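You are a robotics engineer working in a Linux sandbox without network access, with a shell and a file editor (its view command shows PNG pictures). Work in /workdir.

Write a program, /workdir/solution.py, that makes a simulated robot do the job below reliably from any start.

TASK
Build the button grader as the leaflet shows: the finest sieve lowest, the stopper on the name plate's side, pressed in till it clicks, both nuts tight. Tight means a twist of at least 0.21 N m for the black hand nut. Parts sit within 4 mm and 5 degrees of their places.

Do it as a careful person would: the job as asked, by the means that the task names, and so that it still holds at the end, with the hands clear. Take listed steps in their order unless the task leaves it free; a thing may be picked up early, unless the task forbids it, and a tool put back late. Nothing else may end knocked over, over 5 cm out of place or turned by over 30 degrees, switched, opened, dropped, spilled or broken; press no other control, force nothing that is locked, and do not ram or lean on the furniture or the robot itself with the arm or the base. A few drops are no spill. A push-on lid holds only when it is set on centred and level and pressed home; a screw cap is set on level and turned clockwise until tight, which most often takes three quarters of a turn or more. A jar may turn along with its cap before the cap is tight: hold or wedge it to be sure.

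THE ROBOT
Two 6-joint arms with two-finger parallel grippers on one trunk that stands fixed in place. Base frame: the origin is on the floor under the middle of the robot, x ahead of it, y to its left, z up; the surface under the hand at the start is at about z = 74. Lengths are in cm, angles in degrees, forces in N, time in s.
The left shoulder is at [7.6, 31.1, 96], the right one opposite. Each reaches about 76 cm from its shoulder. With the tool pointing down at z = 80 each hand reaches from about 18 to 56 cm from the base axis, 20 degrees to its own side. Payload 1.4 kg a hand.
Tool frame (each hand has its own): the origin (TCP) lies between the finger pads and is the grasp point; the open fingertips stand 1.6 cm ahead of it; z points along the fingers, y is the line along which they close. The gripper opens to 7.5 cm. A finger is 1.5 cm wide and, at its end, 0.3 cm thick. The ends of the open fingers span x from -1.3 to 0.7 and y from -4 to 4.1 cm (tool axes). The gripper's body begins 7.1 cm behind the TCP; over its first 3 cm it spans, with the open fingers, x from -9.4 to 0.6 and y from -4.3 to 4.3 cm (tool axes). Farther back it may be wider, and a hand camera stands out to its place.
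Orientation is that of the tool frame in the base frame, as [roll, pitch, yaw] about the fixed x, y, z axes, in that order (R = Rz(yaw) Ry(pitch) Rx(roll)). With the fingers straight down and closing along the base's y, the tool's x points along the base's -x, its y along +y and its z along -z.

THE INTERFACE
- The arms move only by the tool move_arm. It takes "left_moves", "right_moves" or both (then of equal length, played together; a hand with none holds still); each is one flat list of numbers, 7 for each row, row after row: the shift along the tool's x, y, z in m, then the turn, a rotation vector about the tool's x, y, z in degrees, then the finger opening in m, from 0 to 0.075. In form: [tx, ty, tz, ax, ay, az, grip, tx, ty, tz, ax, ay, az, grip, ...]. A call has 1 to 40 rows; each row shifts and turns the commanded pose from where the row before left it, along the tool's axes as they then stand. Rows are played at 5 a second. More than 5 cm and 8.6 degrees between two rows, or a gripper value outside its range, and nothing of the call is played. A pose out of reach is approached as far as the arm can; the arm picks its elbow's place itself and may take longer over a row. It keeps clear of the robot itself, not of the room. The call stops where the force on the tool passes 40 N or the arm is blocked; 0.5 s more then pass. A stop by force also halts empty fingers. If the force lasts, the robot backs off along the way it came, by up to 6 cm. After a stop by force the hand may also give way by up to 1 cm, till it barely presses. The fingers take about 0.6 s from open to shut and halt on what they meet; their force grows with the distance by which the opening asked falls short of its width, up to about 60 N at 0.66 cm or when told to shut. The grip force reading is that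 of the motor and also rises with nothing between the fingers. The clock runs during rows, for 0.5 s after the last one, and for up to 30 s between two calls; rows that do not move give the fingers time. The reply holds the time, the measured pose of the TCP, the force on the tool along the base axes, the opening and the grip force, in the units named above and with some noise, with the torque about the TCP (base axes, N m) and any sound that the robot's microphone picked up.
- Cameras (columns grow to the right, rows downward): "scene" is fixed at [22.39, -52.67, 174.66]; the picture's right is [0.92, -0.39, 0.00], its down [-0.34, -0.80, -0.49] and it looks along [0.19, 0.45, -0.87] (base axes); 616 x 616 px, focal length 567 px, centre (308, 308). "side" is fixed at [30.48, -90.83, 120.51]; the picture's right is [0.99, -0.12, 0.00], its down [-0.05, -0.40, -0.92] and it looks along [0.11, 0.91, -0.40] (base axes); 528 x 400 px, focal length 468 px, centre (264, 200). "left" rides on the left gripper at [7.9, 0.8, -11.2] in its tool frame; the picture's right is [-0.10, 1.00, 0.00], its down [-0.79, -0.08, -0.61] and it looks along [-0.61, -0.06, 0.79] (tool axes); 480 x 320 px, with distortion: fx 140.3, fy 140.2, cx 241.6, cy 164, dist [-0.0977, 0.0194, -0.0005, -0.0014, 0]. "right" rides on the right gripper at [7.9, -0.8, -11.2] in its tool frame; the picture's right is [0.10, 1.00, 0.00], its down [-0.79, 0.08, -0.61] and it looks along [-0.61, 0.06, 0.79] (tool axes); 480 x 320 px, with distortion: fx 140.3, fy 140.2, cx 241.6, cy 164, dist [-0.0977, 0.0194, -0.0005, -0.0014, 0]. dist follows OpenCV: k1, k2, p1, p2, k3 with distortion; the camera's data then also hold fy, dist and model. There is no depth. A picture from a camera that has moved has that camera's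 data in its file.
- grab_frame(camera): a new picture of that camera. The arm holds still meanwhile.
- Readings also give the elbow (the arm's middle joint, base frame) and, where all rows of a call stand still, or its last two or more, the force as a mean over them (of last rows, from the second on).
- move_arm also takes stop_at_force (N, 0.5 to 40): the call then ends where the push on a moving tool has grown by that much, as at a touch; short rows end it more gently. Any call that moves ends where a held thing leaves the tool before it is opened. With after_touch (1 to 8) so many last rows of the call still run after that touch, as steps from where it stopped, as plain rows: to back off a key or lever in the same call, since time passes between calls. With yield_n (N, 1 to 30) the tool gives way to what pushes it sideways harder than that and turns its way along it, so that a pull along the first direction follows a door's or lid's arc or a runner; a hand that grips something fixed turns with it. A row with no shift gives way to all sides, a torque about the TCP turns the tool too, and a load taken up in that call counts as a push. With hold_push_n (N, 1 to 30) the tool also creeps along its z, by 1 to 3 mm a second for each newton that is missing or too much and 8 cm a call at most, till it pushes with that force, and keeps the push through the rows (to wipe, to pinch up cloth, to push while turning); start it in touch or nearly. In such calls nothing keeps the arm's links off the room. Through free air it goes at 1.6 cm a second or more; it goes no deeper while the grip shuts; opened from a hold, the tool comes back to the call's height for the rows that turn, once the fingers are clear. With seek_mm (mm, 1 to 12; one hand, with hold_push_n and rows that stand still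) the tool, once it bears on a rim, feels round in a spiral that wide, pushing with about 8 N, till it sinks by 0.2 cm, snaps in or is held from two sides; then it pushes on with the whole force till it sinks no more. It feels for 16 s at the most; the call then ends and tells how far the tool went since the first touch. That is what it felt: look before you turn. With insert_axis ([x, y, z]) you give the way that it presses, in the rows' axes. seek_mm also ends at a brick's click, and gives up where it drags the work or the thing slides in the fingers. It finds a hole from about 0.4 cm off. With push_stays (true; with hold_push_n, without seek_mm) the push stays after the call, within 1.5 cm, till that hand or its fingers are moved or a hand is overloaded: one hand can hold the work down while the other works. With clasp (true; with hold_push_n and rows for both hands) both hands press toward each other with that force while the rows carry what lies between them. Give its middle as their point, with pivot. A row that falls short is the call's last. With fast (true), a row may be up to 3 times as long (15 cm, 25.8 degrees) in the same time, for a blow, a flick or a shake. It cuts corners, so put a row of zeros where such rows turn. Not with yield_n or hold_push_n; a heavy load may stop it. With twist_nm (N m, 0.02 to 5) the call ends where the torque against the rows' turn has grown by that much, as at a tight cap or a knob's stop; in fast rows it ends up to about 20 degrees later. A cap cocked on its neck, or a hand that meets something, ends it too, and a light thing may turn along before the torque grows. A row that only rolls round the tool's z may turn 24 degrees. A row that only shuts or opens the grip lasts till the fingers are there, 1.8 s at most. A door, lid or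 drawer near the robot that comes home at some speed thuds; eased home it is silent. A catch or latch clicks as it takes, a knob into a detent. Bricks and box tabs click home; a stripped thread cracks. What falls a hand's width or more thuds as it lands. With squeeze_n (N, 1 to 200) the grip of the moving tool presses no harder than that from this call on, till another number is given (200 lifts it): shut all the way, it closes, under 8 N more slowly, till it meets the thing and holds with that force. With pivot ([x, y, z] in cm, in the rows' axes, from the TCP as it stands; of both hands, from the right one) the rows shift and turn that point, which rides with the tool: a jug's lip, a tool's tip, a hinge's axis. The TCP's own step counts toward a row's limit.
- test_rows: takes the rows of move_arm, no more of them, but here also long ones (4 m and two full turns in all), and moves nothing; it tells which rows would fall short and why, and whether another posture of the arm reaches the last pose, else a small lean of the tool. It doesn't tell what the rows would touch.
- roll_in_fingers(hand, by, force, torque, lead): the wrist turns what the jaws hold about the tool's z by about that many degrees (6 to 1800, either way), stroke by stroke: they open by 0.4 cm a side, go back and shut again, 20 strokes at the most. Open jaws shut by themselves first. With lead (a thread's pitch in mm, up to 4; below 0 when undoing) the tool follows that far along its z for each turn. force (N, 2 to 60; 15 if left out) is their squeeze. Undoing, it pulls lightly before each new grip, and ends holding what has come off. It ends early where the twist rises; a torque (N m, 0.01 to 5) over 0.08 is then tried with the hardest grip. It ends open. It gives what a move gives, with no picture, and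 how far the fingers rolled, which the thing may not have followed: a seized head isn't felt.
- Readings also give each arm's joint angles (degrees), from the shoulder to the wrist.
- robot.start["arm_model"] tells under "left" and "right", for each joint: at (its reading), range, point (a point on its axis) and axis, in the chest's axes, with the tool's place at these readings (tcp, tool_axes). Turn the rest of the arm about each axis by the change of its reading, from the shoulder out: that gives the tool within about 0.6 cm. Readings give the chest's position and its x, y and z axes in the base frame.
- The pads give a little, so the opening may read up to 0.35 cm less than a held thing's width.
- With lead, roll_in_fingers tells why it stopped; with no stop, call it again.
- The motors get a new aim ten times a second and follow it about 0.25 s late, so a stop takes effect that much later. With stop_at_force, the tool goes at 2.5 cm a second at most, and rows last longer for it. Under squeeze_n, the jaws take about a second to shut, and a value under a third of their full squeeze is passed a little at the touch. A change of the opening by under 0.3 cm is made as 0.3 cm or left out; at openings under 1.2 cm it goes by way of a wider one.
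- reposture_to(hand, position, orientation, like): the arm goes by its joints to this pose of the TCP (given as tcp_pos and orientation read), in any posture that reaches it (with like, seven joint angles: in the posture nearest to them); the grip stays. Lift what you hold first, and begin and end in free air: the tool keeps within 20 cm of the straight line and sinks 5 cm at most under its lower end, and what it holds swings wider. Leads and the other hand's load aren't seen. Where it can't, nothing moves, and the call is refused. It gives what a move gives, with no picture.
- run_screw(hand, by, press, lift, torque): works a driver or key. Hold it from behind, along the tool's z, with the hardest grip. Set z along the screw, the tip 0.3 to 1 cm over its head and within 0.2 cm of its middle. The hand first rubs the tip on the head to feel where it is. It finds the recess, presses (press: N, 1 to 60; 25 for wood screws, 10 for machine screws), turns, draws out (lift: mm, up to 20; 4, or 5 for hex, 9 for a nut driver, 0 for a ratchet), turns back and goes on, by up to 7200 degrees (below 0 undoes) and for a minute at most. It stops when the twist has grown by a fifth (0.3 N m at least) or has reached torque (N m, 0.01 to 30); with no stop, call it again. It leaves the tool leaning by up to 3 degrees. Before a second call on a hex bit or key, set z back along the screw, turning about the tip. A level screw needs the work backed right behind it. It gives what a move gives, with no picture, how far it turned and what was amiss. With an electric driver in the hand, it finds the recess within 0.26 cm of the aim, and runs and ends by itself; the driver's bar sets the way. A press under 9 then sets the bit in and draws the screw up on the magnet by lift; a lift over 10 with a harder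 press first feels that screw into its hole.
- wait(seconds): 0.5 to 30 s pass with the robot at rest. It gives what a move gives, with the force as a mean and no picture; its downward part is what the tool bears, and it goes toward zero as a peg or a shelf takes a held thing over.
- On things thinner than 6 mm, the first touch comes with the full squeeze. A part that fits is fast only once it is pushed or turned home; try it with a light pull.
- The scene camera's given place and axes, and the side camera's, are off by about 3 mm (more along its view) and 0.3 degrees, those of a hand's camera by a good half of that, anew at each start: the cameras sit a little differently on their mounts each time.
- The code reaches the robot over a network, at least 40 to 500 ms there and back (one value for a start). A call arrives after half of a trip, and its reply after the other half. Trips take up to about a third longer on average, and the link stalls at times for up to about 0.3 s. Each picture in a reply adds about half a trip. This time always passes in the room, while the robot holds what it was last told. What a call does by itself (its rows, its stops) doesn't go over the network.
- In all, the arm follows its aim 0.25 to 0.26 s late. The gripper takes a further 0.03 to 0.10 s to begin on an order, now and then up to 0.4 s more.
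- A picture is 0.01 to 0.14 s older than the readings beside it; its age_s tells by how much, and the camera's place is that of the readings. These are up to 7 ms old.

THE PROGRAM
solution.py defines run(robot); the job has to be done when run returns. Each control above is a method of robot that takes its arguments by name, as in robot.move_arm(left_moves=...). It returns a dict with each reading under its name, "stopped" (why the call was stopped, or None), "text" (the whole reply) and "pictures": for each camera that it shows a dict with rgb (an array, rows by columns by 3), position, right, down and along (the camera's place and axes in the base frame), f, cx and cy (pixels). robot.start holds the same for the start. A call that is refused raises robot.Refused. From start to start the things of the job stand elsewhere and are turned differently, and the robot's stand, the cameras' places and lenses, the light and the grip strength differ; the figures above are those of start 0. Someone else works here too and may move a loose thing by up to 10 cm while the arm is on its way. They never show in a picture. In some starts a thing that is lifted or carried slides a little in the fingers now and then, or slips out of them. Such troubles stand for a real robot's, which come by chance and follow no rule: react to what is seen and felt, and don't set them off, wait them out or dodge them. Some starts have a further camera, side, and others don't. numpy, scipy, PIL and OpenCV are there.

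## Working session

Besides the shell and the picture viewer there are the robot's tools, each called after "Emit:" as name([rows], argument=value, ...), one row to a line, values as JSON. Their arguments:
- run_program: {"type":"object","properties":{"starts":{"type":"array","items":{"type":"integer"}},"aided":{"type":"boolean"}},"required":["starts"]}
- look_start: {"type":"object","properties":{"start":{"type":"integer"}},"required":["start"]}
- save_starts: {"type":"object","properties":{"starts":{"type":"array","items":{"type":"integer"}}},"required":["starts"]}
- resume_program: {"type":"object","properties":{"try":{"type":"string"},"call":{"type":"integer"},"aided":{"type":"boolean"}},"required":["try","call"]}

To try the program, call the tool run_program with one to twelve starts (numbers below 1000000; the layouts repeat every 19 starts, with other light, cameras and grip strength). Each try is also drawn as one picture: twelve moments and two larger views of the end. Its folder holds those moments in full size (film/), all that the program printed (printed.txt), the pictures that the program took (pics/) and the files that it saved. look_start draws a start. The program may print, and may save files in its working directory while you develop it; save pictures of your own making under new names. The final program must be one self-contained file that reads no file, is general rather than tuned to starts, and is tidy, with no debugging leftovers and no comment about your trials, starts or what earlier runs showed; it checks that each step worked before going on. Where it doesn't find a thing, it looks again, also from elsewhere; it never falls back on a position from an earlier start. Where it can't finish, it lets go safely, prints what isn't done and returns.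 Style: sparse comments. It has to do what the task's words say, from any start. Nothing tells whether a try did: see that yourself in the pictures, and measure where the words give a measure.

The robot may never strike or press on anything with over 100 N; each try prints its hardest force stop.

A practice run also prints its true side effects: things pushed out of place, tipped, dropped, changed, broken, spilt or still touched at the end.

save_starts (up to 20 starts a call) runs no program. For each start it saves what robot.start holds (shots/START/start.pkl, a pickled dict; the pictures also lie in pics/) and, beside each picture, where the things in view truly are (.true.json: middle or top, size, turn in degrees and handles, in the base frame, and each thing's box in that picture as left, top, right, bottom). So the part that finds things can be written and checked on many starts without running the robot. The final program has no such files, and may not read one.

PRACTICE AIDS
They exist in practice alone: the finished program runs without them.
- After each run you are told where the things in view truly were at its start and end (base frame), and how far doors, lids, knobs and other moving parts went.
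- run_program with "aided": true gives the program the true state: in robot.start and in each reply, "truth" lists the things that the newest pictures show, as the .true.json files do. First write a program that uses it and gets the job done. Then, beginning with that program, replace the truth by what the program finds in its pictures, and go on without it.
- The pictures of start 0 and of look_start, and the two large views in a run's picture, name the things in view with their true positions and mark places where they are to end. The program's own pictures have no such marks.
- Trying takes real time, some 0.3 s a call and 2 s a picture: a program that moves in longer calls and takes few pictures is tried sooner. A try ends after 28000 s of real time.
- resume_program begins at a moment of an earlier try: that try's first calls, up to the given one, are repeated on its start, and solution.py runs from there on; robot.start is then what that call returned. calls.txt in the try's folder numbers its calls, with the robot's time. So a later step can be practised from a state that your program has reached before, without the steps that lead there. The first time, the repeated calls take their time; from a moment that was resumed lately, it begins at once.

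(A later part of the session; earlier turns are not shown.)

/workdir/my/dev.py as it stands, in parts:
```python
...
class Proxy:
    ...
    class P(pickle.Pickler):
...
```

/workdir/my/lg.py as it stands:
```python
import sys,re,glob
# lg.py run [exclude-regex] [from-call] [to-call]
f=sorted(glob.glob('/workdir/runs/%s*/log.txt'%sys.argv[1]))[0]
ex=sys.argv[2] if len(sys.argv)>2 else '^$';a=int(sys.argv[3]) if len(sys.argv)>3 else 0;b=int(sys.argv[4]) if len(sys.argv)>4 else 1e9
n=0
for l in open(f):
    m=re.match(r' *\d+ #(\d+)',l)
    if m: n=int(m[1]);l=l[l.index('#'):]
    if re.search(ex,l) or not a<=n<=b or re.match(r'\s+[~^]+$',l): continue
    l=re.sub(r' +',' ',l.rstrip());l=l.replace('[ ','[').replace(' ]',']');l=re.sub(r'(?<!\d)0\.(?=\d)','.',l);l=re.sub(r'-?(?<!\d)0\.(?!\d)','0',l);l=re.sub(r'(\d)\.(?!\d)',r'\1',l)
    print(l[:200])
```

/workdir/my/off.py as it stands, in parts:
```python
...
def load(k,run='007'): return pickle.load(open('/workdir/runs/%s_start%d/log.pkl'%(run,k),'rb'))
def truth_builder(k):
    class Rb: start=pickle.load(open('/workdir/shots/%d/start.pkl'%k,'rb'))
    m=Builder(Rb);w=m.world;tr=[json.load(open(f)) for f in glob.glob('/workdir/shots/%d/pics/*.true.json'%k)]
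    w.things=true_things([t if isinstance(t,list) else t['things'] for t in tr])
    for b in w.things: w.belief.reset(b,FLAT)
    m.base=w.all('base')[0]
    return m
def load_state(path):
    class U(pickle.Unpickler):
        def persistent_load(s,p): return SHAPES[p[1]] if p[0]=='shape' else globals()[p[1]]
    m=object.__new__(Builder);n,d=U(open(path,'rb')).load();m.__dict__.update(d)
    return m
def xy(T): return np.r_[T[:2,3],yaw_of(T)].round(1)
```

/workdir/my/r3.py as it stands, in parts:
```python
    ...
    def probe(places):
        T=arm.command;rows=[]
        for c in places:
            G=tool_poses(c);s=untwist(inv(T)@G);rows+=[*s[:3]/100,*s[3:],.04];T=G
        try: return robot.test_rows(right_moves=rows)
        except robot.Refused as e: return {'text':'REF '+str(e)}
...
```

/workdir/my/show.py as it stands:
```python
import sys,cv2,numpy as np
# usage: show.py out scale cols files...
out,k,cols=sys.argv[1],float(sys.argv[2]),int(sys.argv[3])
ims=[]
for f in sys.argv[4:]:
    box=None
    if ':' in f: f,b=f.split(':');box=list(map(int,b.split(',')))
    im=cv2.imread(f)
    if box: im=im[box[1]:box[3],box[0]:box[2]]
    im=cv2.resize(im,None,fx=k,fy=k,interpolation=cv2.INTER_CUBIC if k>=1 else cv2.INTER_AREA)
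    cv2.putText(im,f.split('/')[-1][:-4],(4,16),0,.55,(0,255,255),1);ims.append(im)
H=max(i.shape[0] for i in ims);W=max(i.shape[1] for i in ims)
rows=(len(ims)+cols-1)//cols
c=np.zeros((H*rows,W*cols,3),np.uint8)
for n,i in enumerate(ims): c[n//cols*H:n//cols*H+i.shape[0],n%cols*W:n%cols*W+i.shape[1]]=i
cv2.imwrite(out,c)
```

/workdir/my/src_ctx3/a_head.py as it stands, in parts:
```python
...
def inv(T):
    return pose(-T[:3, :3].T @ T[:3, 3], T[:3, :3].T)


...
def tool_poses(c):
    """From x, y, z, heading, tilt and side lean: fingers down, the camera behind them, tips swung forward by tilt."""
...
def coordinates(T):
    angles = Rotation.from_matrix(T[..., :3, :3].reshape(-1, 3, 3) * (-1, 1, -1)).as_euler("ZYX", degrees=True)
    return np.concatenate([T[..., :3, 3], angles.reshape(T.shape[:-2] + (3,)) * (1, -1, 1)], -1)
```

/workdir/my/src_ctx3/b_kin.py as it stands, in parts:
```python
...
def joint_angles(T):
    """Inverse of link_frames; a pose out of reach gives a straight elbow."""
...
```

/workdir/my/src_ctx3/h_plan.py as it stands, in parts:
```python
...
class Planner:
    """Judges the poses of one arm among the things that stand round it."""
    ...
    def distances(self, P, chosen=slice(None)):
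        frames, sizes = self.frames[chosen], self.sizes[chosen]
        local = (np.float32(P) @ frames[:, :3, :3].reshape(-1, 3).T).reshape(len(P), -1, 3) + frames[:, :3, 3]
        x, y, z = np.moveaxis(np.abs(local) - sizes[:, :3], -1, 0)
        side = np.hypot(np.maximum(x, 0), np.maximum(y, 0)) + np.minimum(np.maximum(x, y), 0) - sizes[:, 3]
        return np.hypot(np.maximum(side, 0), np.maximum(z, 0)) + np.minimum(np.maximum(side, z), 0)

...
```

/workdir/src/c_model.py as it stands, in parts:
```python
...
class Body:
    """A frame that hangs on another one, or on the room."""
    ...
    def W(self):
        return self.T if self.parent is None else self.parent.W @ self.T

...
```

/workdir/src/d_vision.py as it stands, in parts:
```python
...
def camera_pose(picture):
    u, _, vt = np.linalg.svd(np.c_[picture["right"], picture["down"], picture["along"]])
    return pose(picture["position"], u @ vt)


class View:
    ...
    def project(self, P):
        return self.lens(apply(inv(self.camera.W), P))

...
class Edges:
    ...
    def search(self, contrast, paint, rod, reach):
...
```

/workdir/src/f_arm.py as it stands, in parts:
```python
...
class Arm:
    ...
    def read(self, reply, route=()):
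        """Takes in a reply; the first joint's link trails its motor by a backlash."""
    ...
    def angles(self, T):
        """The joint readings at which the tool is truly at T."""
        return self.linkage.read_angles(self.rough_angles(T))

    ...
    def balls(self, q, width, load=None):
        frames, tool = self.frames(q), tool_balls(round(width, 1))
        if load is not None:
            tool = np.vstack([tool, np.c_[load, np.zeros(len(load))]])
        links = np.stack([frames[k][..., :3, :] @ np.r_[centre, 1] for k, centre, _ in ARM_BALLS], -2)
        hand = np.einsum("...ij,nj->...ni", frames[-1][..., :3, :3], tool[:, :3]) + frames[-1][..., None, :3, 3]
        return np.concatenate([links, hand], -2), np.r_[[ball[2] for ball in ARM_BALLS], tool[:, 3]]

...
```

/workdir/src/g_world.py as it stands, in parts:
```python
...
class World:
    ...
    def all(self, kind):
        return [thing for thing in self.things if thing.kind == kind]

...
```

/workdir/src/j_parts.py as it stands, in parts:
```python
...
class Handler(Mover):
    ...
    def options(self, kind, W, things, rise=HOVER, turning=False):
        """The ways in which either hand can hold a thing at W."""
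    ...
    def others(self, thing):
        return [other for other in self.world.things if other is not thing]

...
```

```bash
cd /workdir && export OMP_NUM_THREADS=1 && cat > /tmp/f.py <<'E'
exec(open('my/off.py').read())
import re
m=truth_builder(2);arm=m.arms['right'];P=Planner(m.world,arm,[],False)
out=pickle.load(open('runs/031_start2/probe.pkl','rb'));tab={}
for x,y,h,t,s in out:
    k=re.search(r'\(row (\d+): ([^;]*);',s);z=92-.5*(int(k[1])-3) if k else 75.5
    why='' if not k else 'B' if 'body' in k[2] else 'j'
    T=tool_poses((x,y,z,h,t,0));q=joint_angles(inv(arm.origin)@T)
    c,r=arm.balls(arm.angles(T),4.);d=P.distances(c)[:,0]-r
    tab.setdefault((y,h,t),[]).append('%4.1f%1s(%4.1f#%2d)'%(z,why,d.min(),d.argmin()) if k else '  ok (%4.1f#%2d)'%(d.min(),d.argmin()))
for k,v in tab.items(): print('%4d%4d%4d'%k,*v[:5])
E
python3 /tmp/f.py
```

```text
  -2   0 -30   ok (-0.1#33)   ok ( 1.9#33) 92.5j( 7.5#33) 92.5j( 8.7#33) 92.5j(10.2#33)
  -2   0 -15   ok ( 0.2#33)   ok ( 2.2#33)   ok ( 2.6#14)   ok ( 3.1#14)   ok ( 4.2#14)
  -2   0   0   ok ( 0.4#27)   ok ( 0.8#14)   ok ( 0.8#14)   ok ( 0.8#14)   ok ( 0.9#14)
  -2   0  20 82.5B(-0.3#53) 78.5B( 0.2#14) 78.5B( 0.2#14) 78.5B( 0.2#14) 78.5B( 0.2#14)
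  -2  45 -30 92.5j( 5.4#31) 92.5j( 5.7#31) 92.5j( 6.7#31) 92.5j( 7.9#33) 92.5j( 9.2#33)
  -2  45 -15 87.0B( 0.2#31) 86.5B( 0.8#33) 92.5j( 6.8#33) 92.5j( 7.8#33) 92.5j( 9.2#33)
  -2  45   0 87.0B( 0.4#33) 84.0B( 0.8#45)   ok ( 0.8#14)   ok ( 0.9#14)   ok ( 1.9#14)
  -2  45  20 87.0B( 0.3#33) 85.0B( 0.9#45) 81.0B( 1.3#75) 78.5B( 0.2#14) 77.5B(-0.8#14)
  -2  90 -30 92.5j( 5.4#31) 92.5j( 5.5#31) 92.5j( 6.1#31) 92.5j( 7.3#31) 92.5j( 8.7#31)
  -2  90 -15 87.0B( 0.1#31) 87.0B( 0.8#31) 83.0B( 1.3#55)   ok ( 2.8#18) 92.5j( 8.8#31)
  -2  90   0 87.0B( 0.4#31) 87.0B( 0.9#31) 81.5B( 1.4#55)   ok ( 2.8#30)   ok ( 4.8#30)
  -2  90  20 87.0B( 0.3#33) 87.0B( 0.9#33) 82.0B( 1.5#63)   ok ( 2.8#30)   ok ( 4.8#30)
  -2 130 -30 87.0B(-0.1#31) 86.5B(-0.3#35) 85.5B(-0.8#47) 85.5B(-0.5#55) 85.5B( 0.3#65)
  -2 130 -15 87.0B( 0.1#31) 86.5B( 0.2#35) 85.0B( 0.2#41) 83.5B(-0.4#55) 83.0B( 0.5#65)
  -2 130   0 87.0B( 0.4#31) 86.5B( 0.4#31) 84.0B( 0.3#41) 81.5B(-0.3#55) 80.5B( 0.8#65)
  -2 130  20 87.0B( 0.3#33) 86.5B( 0.5#31) 82.0B( 0.5#47) 79.0B( 0.6#55)   ok ( 1.9#65)
 -25   0 -30   ok (-0.1#33)   ok ( 1.9#33)   ok ( 3.9#33)   ok ( 5.9#33) 92.5j(10.2#33)
 -25   0 -15 85.5B( 0.2#33)   ok ( 2.2#33)   ok ( 2.6#14)   ok ( 3.1#14)   ok ( 4.2#14)
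 -25   0   0 90.5B( 4.0#33) 88.5B( 3.2#33)   ok ( 0.8#14)   ok ( 0.8#14)   ok ( 0.9#14)
 -25   0  20 92.0B( 5.5#33) 92.0B( 6.2#33) 92.0B( 7.4#33) 90.5B( 8.1#33) 78.5B( 0.2#14)
 -25  45 -30 87.0B(-0.1#31) 86.5B( 0.8#33)   ok ( 2.6#33)   ok ( 4.6#33)   ok ( 6.6#33)
 -25  45 -15 87.0B( 0.2#31) 81.5B( 0.8#33)   ok ( 2.7#14)   ok ( 3.5#14)   ok ( 4.9#14)
 -25  45   0 88.0B( 1.4#33) 84.0B( 0.8#45)   ok ( 0.8#13)   ok ( 0.9#14)   ok ( 1.9#14)
 -25  45  20 91.0B( 4.3#33) 87.0B( 1.5#33) 81.0B( 1.3#75) 78.5B( 0.2#13) 77.0B(-1.3#14)
 -25  90 -30 87.0B(-0.1#31) 87.0B( 0.6#35) 85.5B( 1.3#65)   ok ( 2.8#18)   ok ( 4.8#18)
 -25  90 -15 87.0B( 0.1#31) 87.0B( 0.8#31) 83.0B( 1.3#55)   ok ( 2.8#18)   ok ( 4.8#18)
 -25  90   0 87.0B( 0.4#31) 87.0B( 0.9#31) 81.5B( 1.4#55)   ok ( 2.8#26)   ok ( 4.8#30)
 -25  90  20 92.0B( 5.3#33) 87.0B( 0.9#33) 82.0B( 1.5#63)   ok ( 2.8#30)   ok ( 4.8#30)
 -25 130 -30 92.0B( 4.9#31) 88.0B( 1.1#35) 85.5B(-0.8#47) 85.5B(-0.5#55) 85.5B( 0.3#65)
 -25 130 -15 92.0B( 5.1#31) 86.5B( 0.2#35) 85.0B( 0.2#41) 83.5B(-0.4#55) 83.0B( 0.5#65)
 -25 130   0 92.0B( 5.4#33) 86.5B( 0.4#31) 84.0B( 0.3#41) 81.5B(-0.3#55) 80.5B( 0.8#65)
 -25 130  20 90.5B( 3.8#33) 86.5B( 0.5#31) 82.0B( 0.5#47) 92.0j( 7.3#31) 92.0j( 8.6#31)
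```

```bash
cd /workdir && export OMP_NUM_THREADS=1 && cat > /tmp/f.py <<'E'
exec(open('my/off.py').read())
st=pickle.load(open('shots/0/start.pkl','rb'));ims=[]
for n,box_ in (('side',(0,60,330,400)),('scene',(0,276,330,616))):
    p=st['pictures'][n];v=View(p,Body(camera_pose(p)));im=cv2.resize(np.ascontiguousarray(p['rgb'][:,:,::-1]),None,fx=2,fy=2);im=(255*(im/255)**.6).astype(np.uint8)
    def line(a,b,c): u=(v.project(np.array([a,b],float))+.5)*2;cv2.line(im,tuple(u[0].astype(int)),tuple(u[1].astype(int)),c,1)
    for z,c in ((85,(0,255,0)),(80,(0,255,255))): line((16.8,-43,z),(16.8,43,z),c);line((16.8,-43,z),(-5,-43,z),c)
    for s in (1,-1):
      for z in (85,90,96):
        a=np.radians(np.arange(0,361,30));P=np.c_[6+4*np.cos(a),30*s+4*np.sin(a),z+0*a]
        for i in range(12): line(P[i],P[i+1],(0,0,255))
    ims.append(im[box_[1]*2:box_[3]*2,box_[0]*2:box_[2]*2])
cv2.imwrite('/tmp/a.png',np.hstack(ims))
E
python3 /tmp/f.py
```

```text
(no output)
```

View /tmp/a.png

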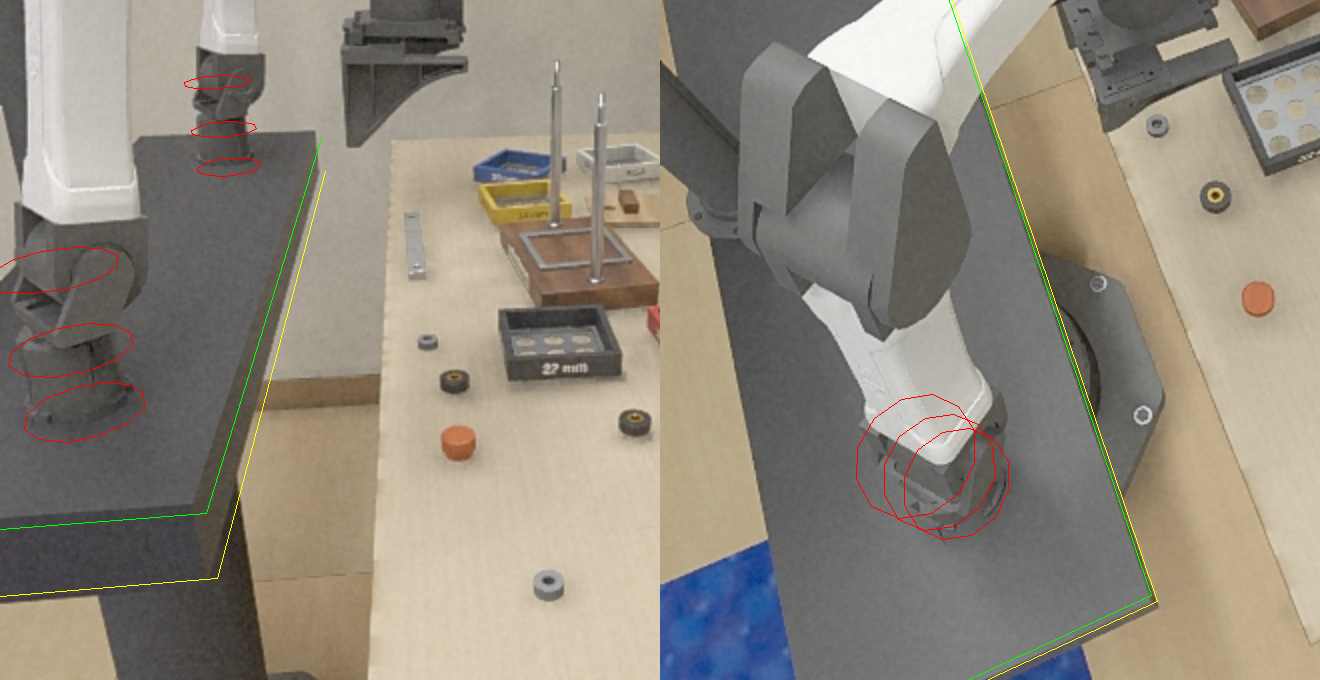

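```bash
cd /workdir && grep -n "== bar" runs/030_start3/log.txt | head -1; python3 my/lg.py 030_start3 'File|\^|  turn|STATE' | awk '/== bar/{c++} c==1' | cut -c1-175 | sed -n '9,26p'; echo; python3 my/lg.py 030_start1 'reach|File|\^|  turn|STATE' | awk '/== bar/{c++} c==1' | cut -c1-150 | tail -9; echo; python3 my/lg.py 030_start12 'File|\^|  turn|STATE' | awk '/== stopper/{c++} c==1' | cut -c1-175 | head -12
```

```text
214: 865 #326 == bar
#342 sight bar [100 47] rel [11.09 17.32 3.89 -.06 .18 -30.02] TRUE [16 14.46 3.8] -30.0 0 hand [.01 .02 -.08 .27 -.7 .22]
#342 enter
#345 sight bar [174 62] rel [.09 .02 26.08 -.61 .64 -.03] TRUE [5.69 .01 25.89] .0 1 hand [.09 .02 -.07 .32 -.32 .13]
#349 reach 4 err [.07 .05 -.07] lead [.16 -.26 -.21 .38 -.22 .16] [.32 1.03 .25 .26 .29 .32]
#350 sight bar [103 47] rel [-.04 -.06 25.12 -1.2 -.01 .03] TRUE [5.46 .02 24.99] .0 1 hand [.14 .03 -.06 .57 -.25 .1]
#352 sight bar [103 47] rel [-.05 -.04 24.84 -1.14 -.6 -.06] TRUE [5.46 .02 24.8] .0 2 hand [.19 .03 -.05 .75 -.33 .1]
#352 wiggle
#354 sight bar [103 45] rel [-.03 .06 25.07 .77 .77 -.09] TRUE [5.42 .12 24.8] .0 1 hand [.22 .04 -.05 .92 -.53 .12]
#357 reach 2 err [-.03 -.04 .09] lead [.16 -.33 .02 .21 -.17 .16] [.32 1 .25 .25 .3 .32]
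#358 sight bar [103 47] rel [.09 -.05 25.29 -.22 -.53 -.03] TRUE [5.46 .02 25.19] .0 1 hand [.25 .04 -.03 1.04 -.49 .08]
#360 sight bar [103 46] rel [0 0 24.75 -.38 -1.22 -.08] TRUE [5.46 .02 24.69] .0 2 hand [.29 .05 -.04 1.07 -.61 .06]
#360 wiggle
#362 sight bar [103 46] rel [-.06 .15 25.13 .76 1.1 -.41] TRUE [5.29 .17 24.8] .0 1 hand [.31 .05 -.02 1.21 -.64 .04]
#366 reach 3 err [.02 .05 -.1] lead [.16 -.29 -.07 .49 -.17 -.01] [.32 1.01 .25 .19 .3 .34]
#367 sight bar [103 47] rel [.09 .08 25.12 .25 -.36 .02] TRUE [5.42 .12 24.99] .0 1 hand [.33 .06 -.01 1.27 -.67 .03]
#369 sight bar [103 47] rel [.05 .11 24.84 .16 -.7 .06] TRUE [5.42 .12 24.69] .0 1 hand [.35 .06 -.01 1.35 -.68 .01]
#369 wiggle
#371 sight bar [103 45] rel [.12 .18 25.1 .79 .91 .11] TRUE [5.47 .25 24.8] .0 0 hand [.38 .06 0 1.49 -.92 .03]

#366 sight bar [102 76] rel [.01 .07 23.88 .63 -2.86 -.04] TRUE [-.13 -.05 23.8] -180.0 3 hand [.18 0 .02 -.2 -.45 .22]
#366 wiggle
#368 sight bar [99 74] rel [.05 .14 24.02 .26 -.06 -.08] TRUE [-.09 .04 23.89] -180.0 1 hand [.18 0 .03 -.21 -.35 .2]
#368 entered
#370 sight bar [86 63] rel [-.05 .04 21.67 -.12 .71 -.13] TRUE [-.13 -.05 21.49] -180.0 1 hand [.15 .01 .01 -.27 .08 .11]
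#370 let_go
#373 sight bar [130 98] rel [-.07 .04 21.68 -.17 .72 -.12] TRUE [-.13 -.05 21.49] -180.0 0
#373 TROUBLE the bar does not sit in its place
#373 recover

#264 == stopper
#264 pick stopper [65 2.7 0] left 8.7 40
#266 sight stopper [50 44] rel [-3.16 20.64 .03 .03 .06 -33.21] TRUE [-3.37 20.61 .09] 98.0 0
#270 reach 4 err [-.06 .05 .1] lead [-.03 -1.04 1.04 -.37 .04 -.34] [.28 .86 .39 .23 .33 .3]
#271 sight stopper [50 37] rel [-3.23 20.67 .04 .04 .06 -33.2] TRUE [-3.37 20.61 .09] 98.0 0
#272 TEXT the left forearm leant on something, up to 13 N
#273 TEXT the left forearm leant on something, up to 12 N
#274 TEXT the left forearm leant on something, up to 10 N
#275 TEXT the left forearm leant on something, up to 7 N
#276 TEXT the left forearm leant on something, up to 12 N
#277 TEXT the left forearm leant on something, up to 13 N
#277 reach 6 err [.55 -.21 1.66] lead [-.03 1.24 1.83 -.59 .1 -.28] [.28 1 .25 .45 .37 .26]
```

```bash
cd /workdir && python3 my/lg.py 030_start3 'File|\^|  turn|STATE' | awk '/== bar/{c++} c==1' | cut -c1-175 | sed -n '1,8p'; python3 my/lg.py 030_start3 'reach|File|\^|  turn|STATE' 0 326 | grep -i "bar\|search\|pull" | cut -c1-150; grep -c leant runs/030_start*/log.txt | tr '\n' ' '; ls runs/030_start3/o03[23]*; python3 my/lg.py 030_start6 'reach|File|\^|  turn|STATE' 60 92 | cut -c1-150 | head -12
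```

```text
#326 == bar
#326 pick bar [51.9 -12 35.4] right 1.5 (25, -2)
#329 sight bar [139 77] rel [11.35 17.3 .02 .06 -.05 -30.6] TRUE [16.23 14.45 -.01] -31.0 0
#330 reach 1 err [.13 -.02 .21] lead [.16 -.32 .34 -.08 .16 -.09] [.32 .83 .47 .46 .23 .4]
#331 sight bar [139 75] rel [11.37 17.34 .02 .07 -.04 -30.71] TRUE [16.23 14.45 -.01] -31.0 0
#337 reach 6 err [-.07 .04 .15] lead [.16 -.12 .09 -.35 .13 .16] [.32 .84 .37 .21 .3 .32]
#339 width 2.12
#340 sight bar [102 42] rel [11.31 17.24 .02 .08 0 -30.37] TRUE [16.13 14.41 -.01] -30.0 0
#1 search ['black', 'bar', 'stopper', 'nut', 'buffer']
#30 search []
#188 pulls [[1.0, -8.0, .0], [1.0, -4.0, -7.0]] [45.38 5.92 -89.67] [37.33 -1.68 -114.83] [7.57 1.7]
#188 detour bar .5
#188 pick bar [29.8 10.4 117.2] right .4 (10, 0)
#192 sight bar [142 134] rel [-4.56 -15.53 .02 -.17 .12 -153.12] TRUE [-4.4 -15.5 -.01] 27.0 0
#194 sight bar [144 132] rel [-4.55 -15.52 .02 -.15 .12 -153.09] TRUE [-4.4 -15.5 -.01] 27.0 0
#198 sight bar [109 92] rel [-4.52 -15.56 .01 -.05 .15 -153.03] TRUE [-4.4 -15.6 -.01] 27.0 0
#200 sight bar [109 86] rel [-4.09 -15.77 3.52 1.23 -.64 -153.04] TRUE [-4 -15.7 3.49] 27.0 1 hand [-.04 -.01 .02 .15 .39 .04]
#204 sight bar [169 140] rel [18.06 6.13 3.13 .25 .01 124.89] TRUE [18 6.3 3.19] -55.0 0 hand [-.06 0 0 .04 .01 .08]
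#209 sight bar [144 137] rel [17.99 6.37 -.01 .15 .03 124.99] TRUE [17.9 6.5 -.01] -55.0 0
#209 pulls [[1.0, -8.0, .0], [1.0, -4.0, -7.0]] [45.39 5.93 -89.67] [37.33 -1.68 -114.83] [7.58 1.7]
#231 pulled True wanted [40.94 5.42 -112.14] got [40.8 5.2 -113.9]
#231 pulls [] [40.82 5.24 -113.91] [40.82 5.24 -113.91] [2.63 2.63]
#326 == bar
#326 pick bar [51.9 -12 35.4] right 1.5 (25, -2)
runs/030_start0/log.txt:0 runs/030_start1/log.txt:0 runs/030_start10/log.txt:0 runs/030_start11/log.txt:0 runs/030_start12/log.txt:48 runs/030_start2/log.txt:0 runs/030_start3/log.txt:0 runs/030_start4/log.txt:0 runs/030_start5/log.txt:0 runs/030_start6/log.txt:0 runs/030_start8/log.txt:0 runs/030_start9/log.txt:0 runs/030_start3/o0323_left.jpg
runs/030_start3/o0323_scene.jpg
runs/030_start3/o0326_left.jpg
runs/030_start3/o0329_right.jpg
runs/030_start3/o0331_right.jpg
#64 sight white [438 344] rel [.48 -.63 5.23 -1.67 -1.77 .13] TRUE [.42 -.6 5.2] 91.0 2 hand [.09 .11 .06 -.24 -.06 -.07]
#70 sight white [437 343] rel [.43 -.54 4.96 -1.31 -1.71 -.15] TRUE [.4 -.46 4.9] 90.0 2 hand [.11 .11 .04 -.2 -.06 -.08]
#74 sight white [467 387] rel [-.01 .02 3.31 -.14 .04 .19] TRUE [-.08 .06 3.3] 91.0 0 hand [.07 .12 .06 -.19 .12 -.24]
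#74 stack true [60.4 9.6 39] est
#74 stack true [60.4 9.6 39] est
#74 nested
#74 let_go
#77 sight white [289 218] rel [-.03 .02 3.34 -.13 .14 .32] TRUE [0 0 3.3] 91.0 0
#77 == red
#77 detour red inf
#77 pick red [65 -16.3 70.7] right 12.9 (45, 1, -1.5)
#80 sight red [342 300] rel [-13.13 -22.61 .03 .12 .32 -58.72] TRUE [-12.91 -22.62 0] -148.0 0
```

```bash
cd /workdir && export OMP_NUM_THREADS=1 && ls runs/030_start6/*.pkl runs/030_start12/*.pkl | tr '\n' ' ' && cat > /tmp/f.py <<'E'
exec(open('my/off.py').read())
m=load_state('runs/030_start12/step7.pkl');w=m.world;t=w.all('stopper')[0]
o=m.options('stopper',t.W,m.others(t))
for (a,f),(c,g) in o.items():
    T=t.W@g.T;P=Planner(w,a,m.others(t),False);q=a.angles(T);C,r=a.balls(q,4.8);d=P.distances(C)-r[:,None];i,j=np.unravel_index(d.argmin(),d.shape)
    print(a.name,f,'%.1f'%c,coordinates(T)[3:4],'gap %.1f ball %d block %d'%(d.min(),i,j),C[i],q)
print(xy(m.base.W))
E
python3 /tmp/f.py; python3 my/show.py /tmp/a.png 1.3 3 $(ls runs/030_start12/film/1[01]*.png) runs/030_start6/film/11*.png; python3 my/lg.py 030_start4 'reach|File|\^|  turn|STATE' | grep -B3 -A7 "STOPPED.*left the" | grep -v "TEXT\|TROUBLE\|recover" | cut -c1-140
```

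```text
runs/030_start12/cen0.pkl runs/030_start12/cen1.pkl runs/030_start12/cen2.pkl runs/030_start12/cen3.pkl runs/030_start12/cen4.pkl runs/030_start12/cen5.pkl runs/030_start12/cen6.pkl runs/030_start12/rec278.pkl runs/030_start12/rec300.pkl runs/030_start12/rec320.pkl runs/030_start12/rec341.pkl runs/030_start12/step0.pkl runs/030_start12/step1.pkl runs/030_start12/step2.pkl runs/030_start12/step3.pkl runs/030_start12/step4.pkl runs/030_start12/step5.pkl runs/030_start12/step6.pkl runs/030_start12/step7.pkl runs/030_start6/cen0.pkl runs/030_start6/rec88.pkl runs/030_start6/rec89.pkl runs/030_start6/rec90.pkl runs/030_start6/rec91.pkl runs/030_start6/step0.pkl runs/030_start6/step1.pkl #68 sight red [292 239] rel [20.17 11.47 -.07 .05 -.08 -78.4] TRUE [20.1 11.57 0] -168.0 0
#70 sight red [290 258] rel [20.2 11.59 3.69 .25 -.18 -78.93] TRUE [20.08 11.66 3.7] -168.0 0 hand [.02 .09 .02 .28 -.56 .01]
#70 nest
#71 STOPPED stopped in row 5 (right hand): the held thing left the tool; the commanded pose is now the measured one
#73 == red
#76 search ['red']
#80 search []
#80 pick red [63.5 -21.9 5.6] right 5.8 (25, 1, -1.5)
--
#164 sight green [293 229] rel [42.93 13.64 -.09 .11 -.05 -68.31] TRUE [42.81 14.05 0] 111.0 0
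#166 sight green [293 254] rel [43.04 14.11 4.29 .87 .39 -69.29] TRUE [42.86 14.36 4.3] 111.0 1 hand [-.03 .02 -.1 -.07 -.04 .21]
#166 nest
#167 STOPPED stopped in row 4 (right hand): the held thing left the tool; the commanded pose is now the measured one
#169 == green
#172 search ['green']
#176 search []
#176 pick green [62.6 -44.7 6.5] right 3.7 (30, 1, -1.5)Traceback (most recent call last):
  File "/tmp/f.py", line 2, in <module>
    m=load_state('runs/030_start12/step7.pkl');w=m.world;t=w.all('stopper')[0]
                                                           ~~~~~~~~~~~~~~~~^^^
IndexError: list index out of range
```

View /tmp/a.png

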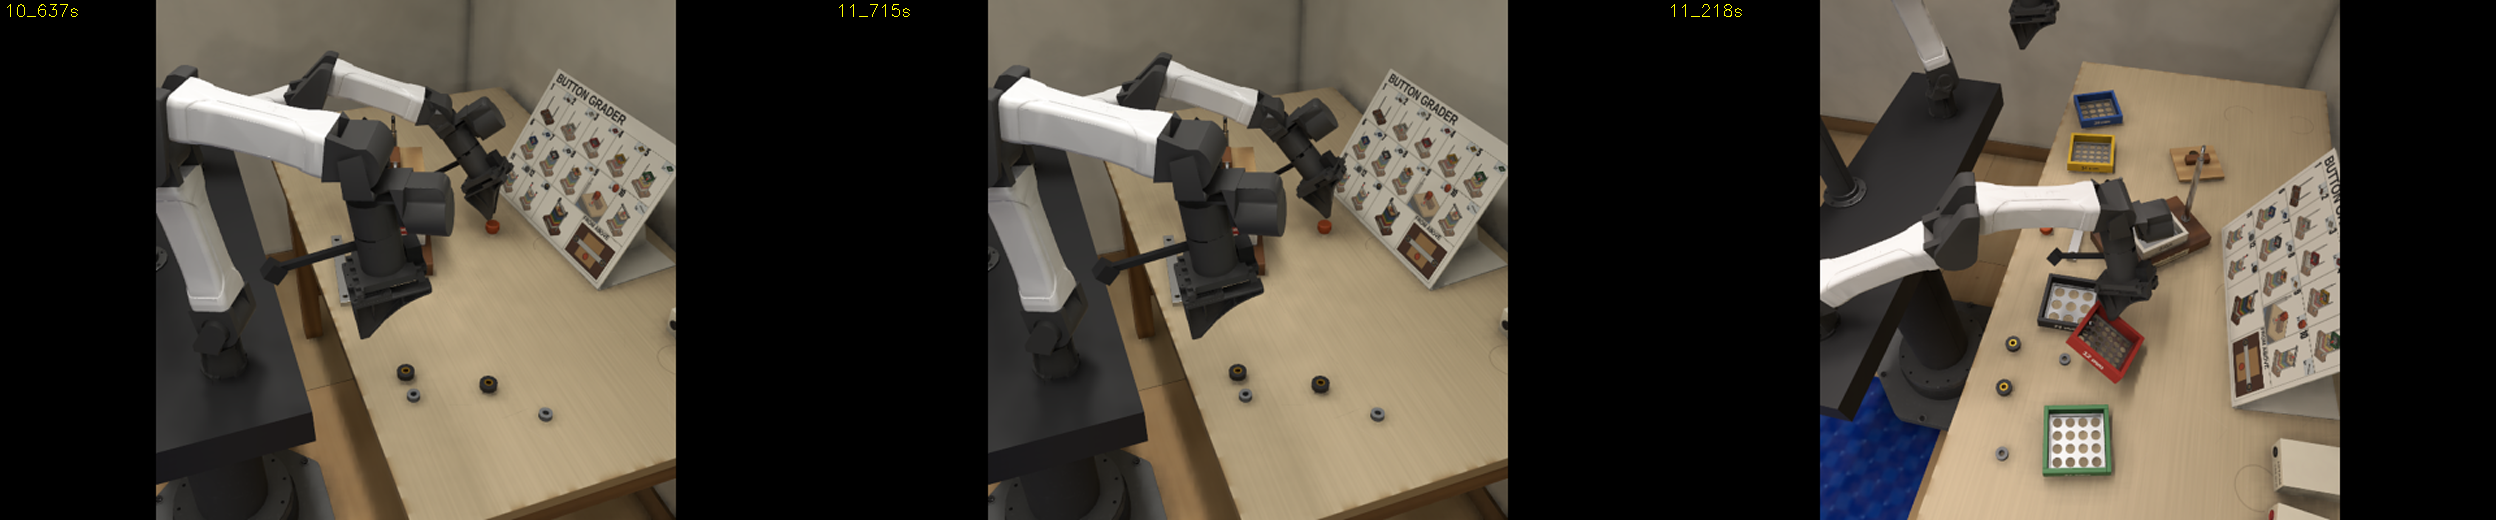

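```bash
cd /workdir && export OMP_NUM_THREADS=1 && python3 my/lg.py 030_start6 'reach|File|\^|  turn|STATE' 80 89 | cut -c1-150 | head -9; sed -i 's#030_start12/step7.pkl#030_start12/cen6.pkl#' /tmp/f.py && python3 /tmp/f.py; cat > my/sl.py <<'E'
import re,sys,glob,numpy as np
# in-hand jumps between checks, and estimate errors
for f in sorted(glob.glob('/workdir/runs/%s*/log.txt'%sys.argv[1])):
    last=None
    for l in open(f):
        if ' pick ' in l: last=np.zeros(6)
        k=re.search(r'#(\d+) +sight (\w+) \[(.*?)\] rel \[(.*?)\] TRUE \[(.*?)\] (\S+) (\S+) hand \[(.*?)\]',l)
        if k and last is not None:
            h=np.array(k[8].split(),float);d=h-last;last=h;e=np.array(k[4].split(),float)[:3]-np.array(k[5].split(),float);e[2]-=.3*(k[2]=='nut')
            if np.abs(d[:3]).max()>.3 or np.abs(d[3:]).max()>3: print(f.split('/')[-2][4:],k[1],k[2],' '.join(k[3].split()),'jump',d.round(1),'err',e.round(1),'tilt',k[7])
E
python3 my/sl.py 030 | sed 's/  */ /g' | head -40
```

```text
#80 sight red [342 300] rel [-13.13 -22.61 .03 .12 .32 -58.72] TRUE [-12.91 -22.62 0] -148.0 0
#82 sight red [320 269] rel [-13.1 -22.62 .02 .08 .31 -58.84] TRUE [-12.91 -22.62 0] -148.0 0
#85 width .73
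#86 sight red [256 193] rel [-13.12 -22.63 .02 0 .34 -58.91] TRUE [-12.91 -22.62 0] -148.0 0
#88 sight red [256 186] rel [-13.23 -22.69 3.45 -.34 .62 -59.2] TRUE [-12.97 -22.69 3.4] -148.0 0 hand [.03 -.04 -.02 -.2 -.01 -.39]
#88 nest
#88 TROUBLE no clear way for the right hand
#88 recover
#89 set_down [60.5 64.7 -82.3]
left 40 3.1 [-50.11] gap 1.1 ball 13 block 6 [54.62 13.6  80.5 ] [-20.9   72.43  43.58  23.49 -20.71  19.75]
left 45 5.7 [-60.14] gap 0.7 ball 3 block 10 [ 51.29  13.84 100.14] [-18.79  71.73  46.91  20.07 -30.28  28.42]
right 45 7.3 [30.01] gap 0.8 ball 4 block 11 [52.12 -4.61 96.78] [29.4  77.06 37.84 18.23  0.4  -1.54]
[  44.2    5.5 -106.8]
start0 219 black 341. 298. jump [-0.1 0.1 -1.3 -0. 0.2 0.3] err [-0. -0.1 0. ] tilt 0
start1 99 yellow 506. 405. jump [ 0.1 -0. -0.4 -0.5 -0.2 0.3] err [ 0. -0. 0.1] tilt 1
start1 185 black 467. 351. jump [ 0.1 -0.1 -0.4 -0.7 0.1 0.3] err [ 0.1 -0. 0. ] tilt 1
start11 462 bar 228. 190. jump [ 0. 0. -0.3 -0.1 -2.4 0. ] err [-0. 0. 0.1] tilt 2
start12 241 lid 295. 213. jump [ 0. -0. -0.5 -0.3 -0.2 -0.1] err [-0.1 0.1 0.3] tilt 1
start4 44 white 314. 248. jump [ 0. -0.2 -0.3 -3.1 0. 0.1] err [ 0.1 -0. 0. ] tilt 3
start9 274 lid 414. 332. jump [ 0. -0. -0.4 0.2 0.1 -0. ] err [ 0. -0.1 0.2] tilt 0
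```

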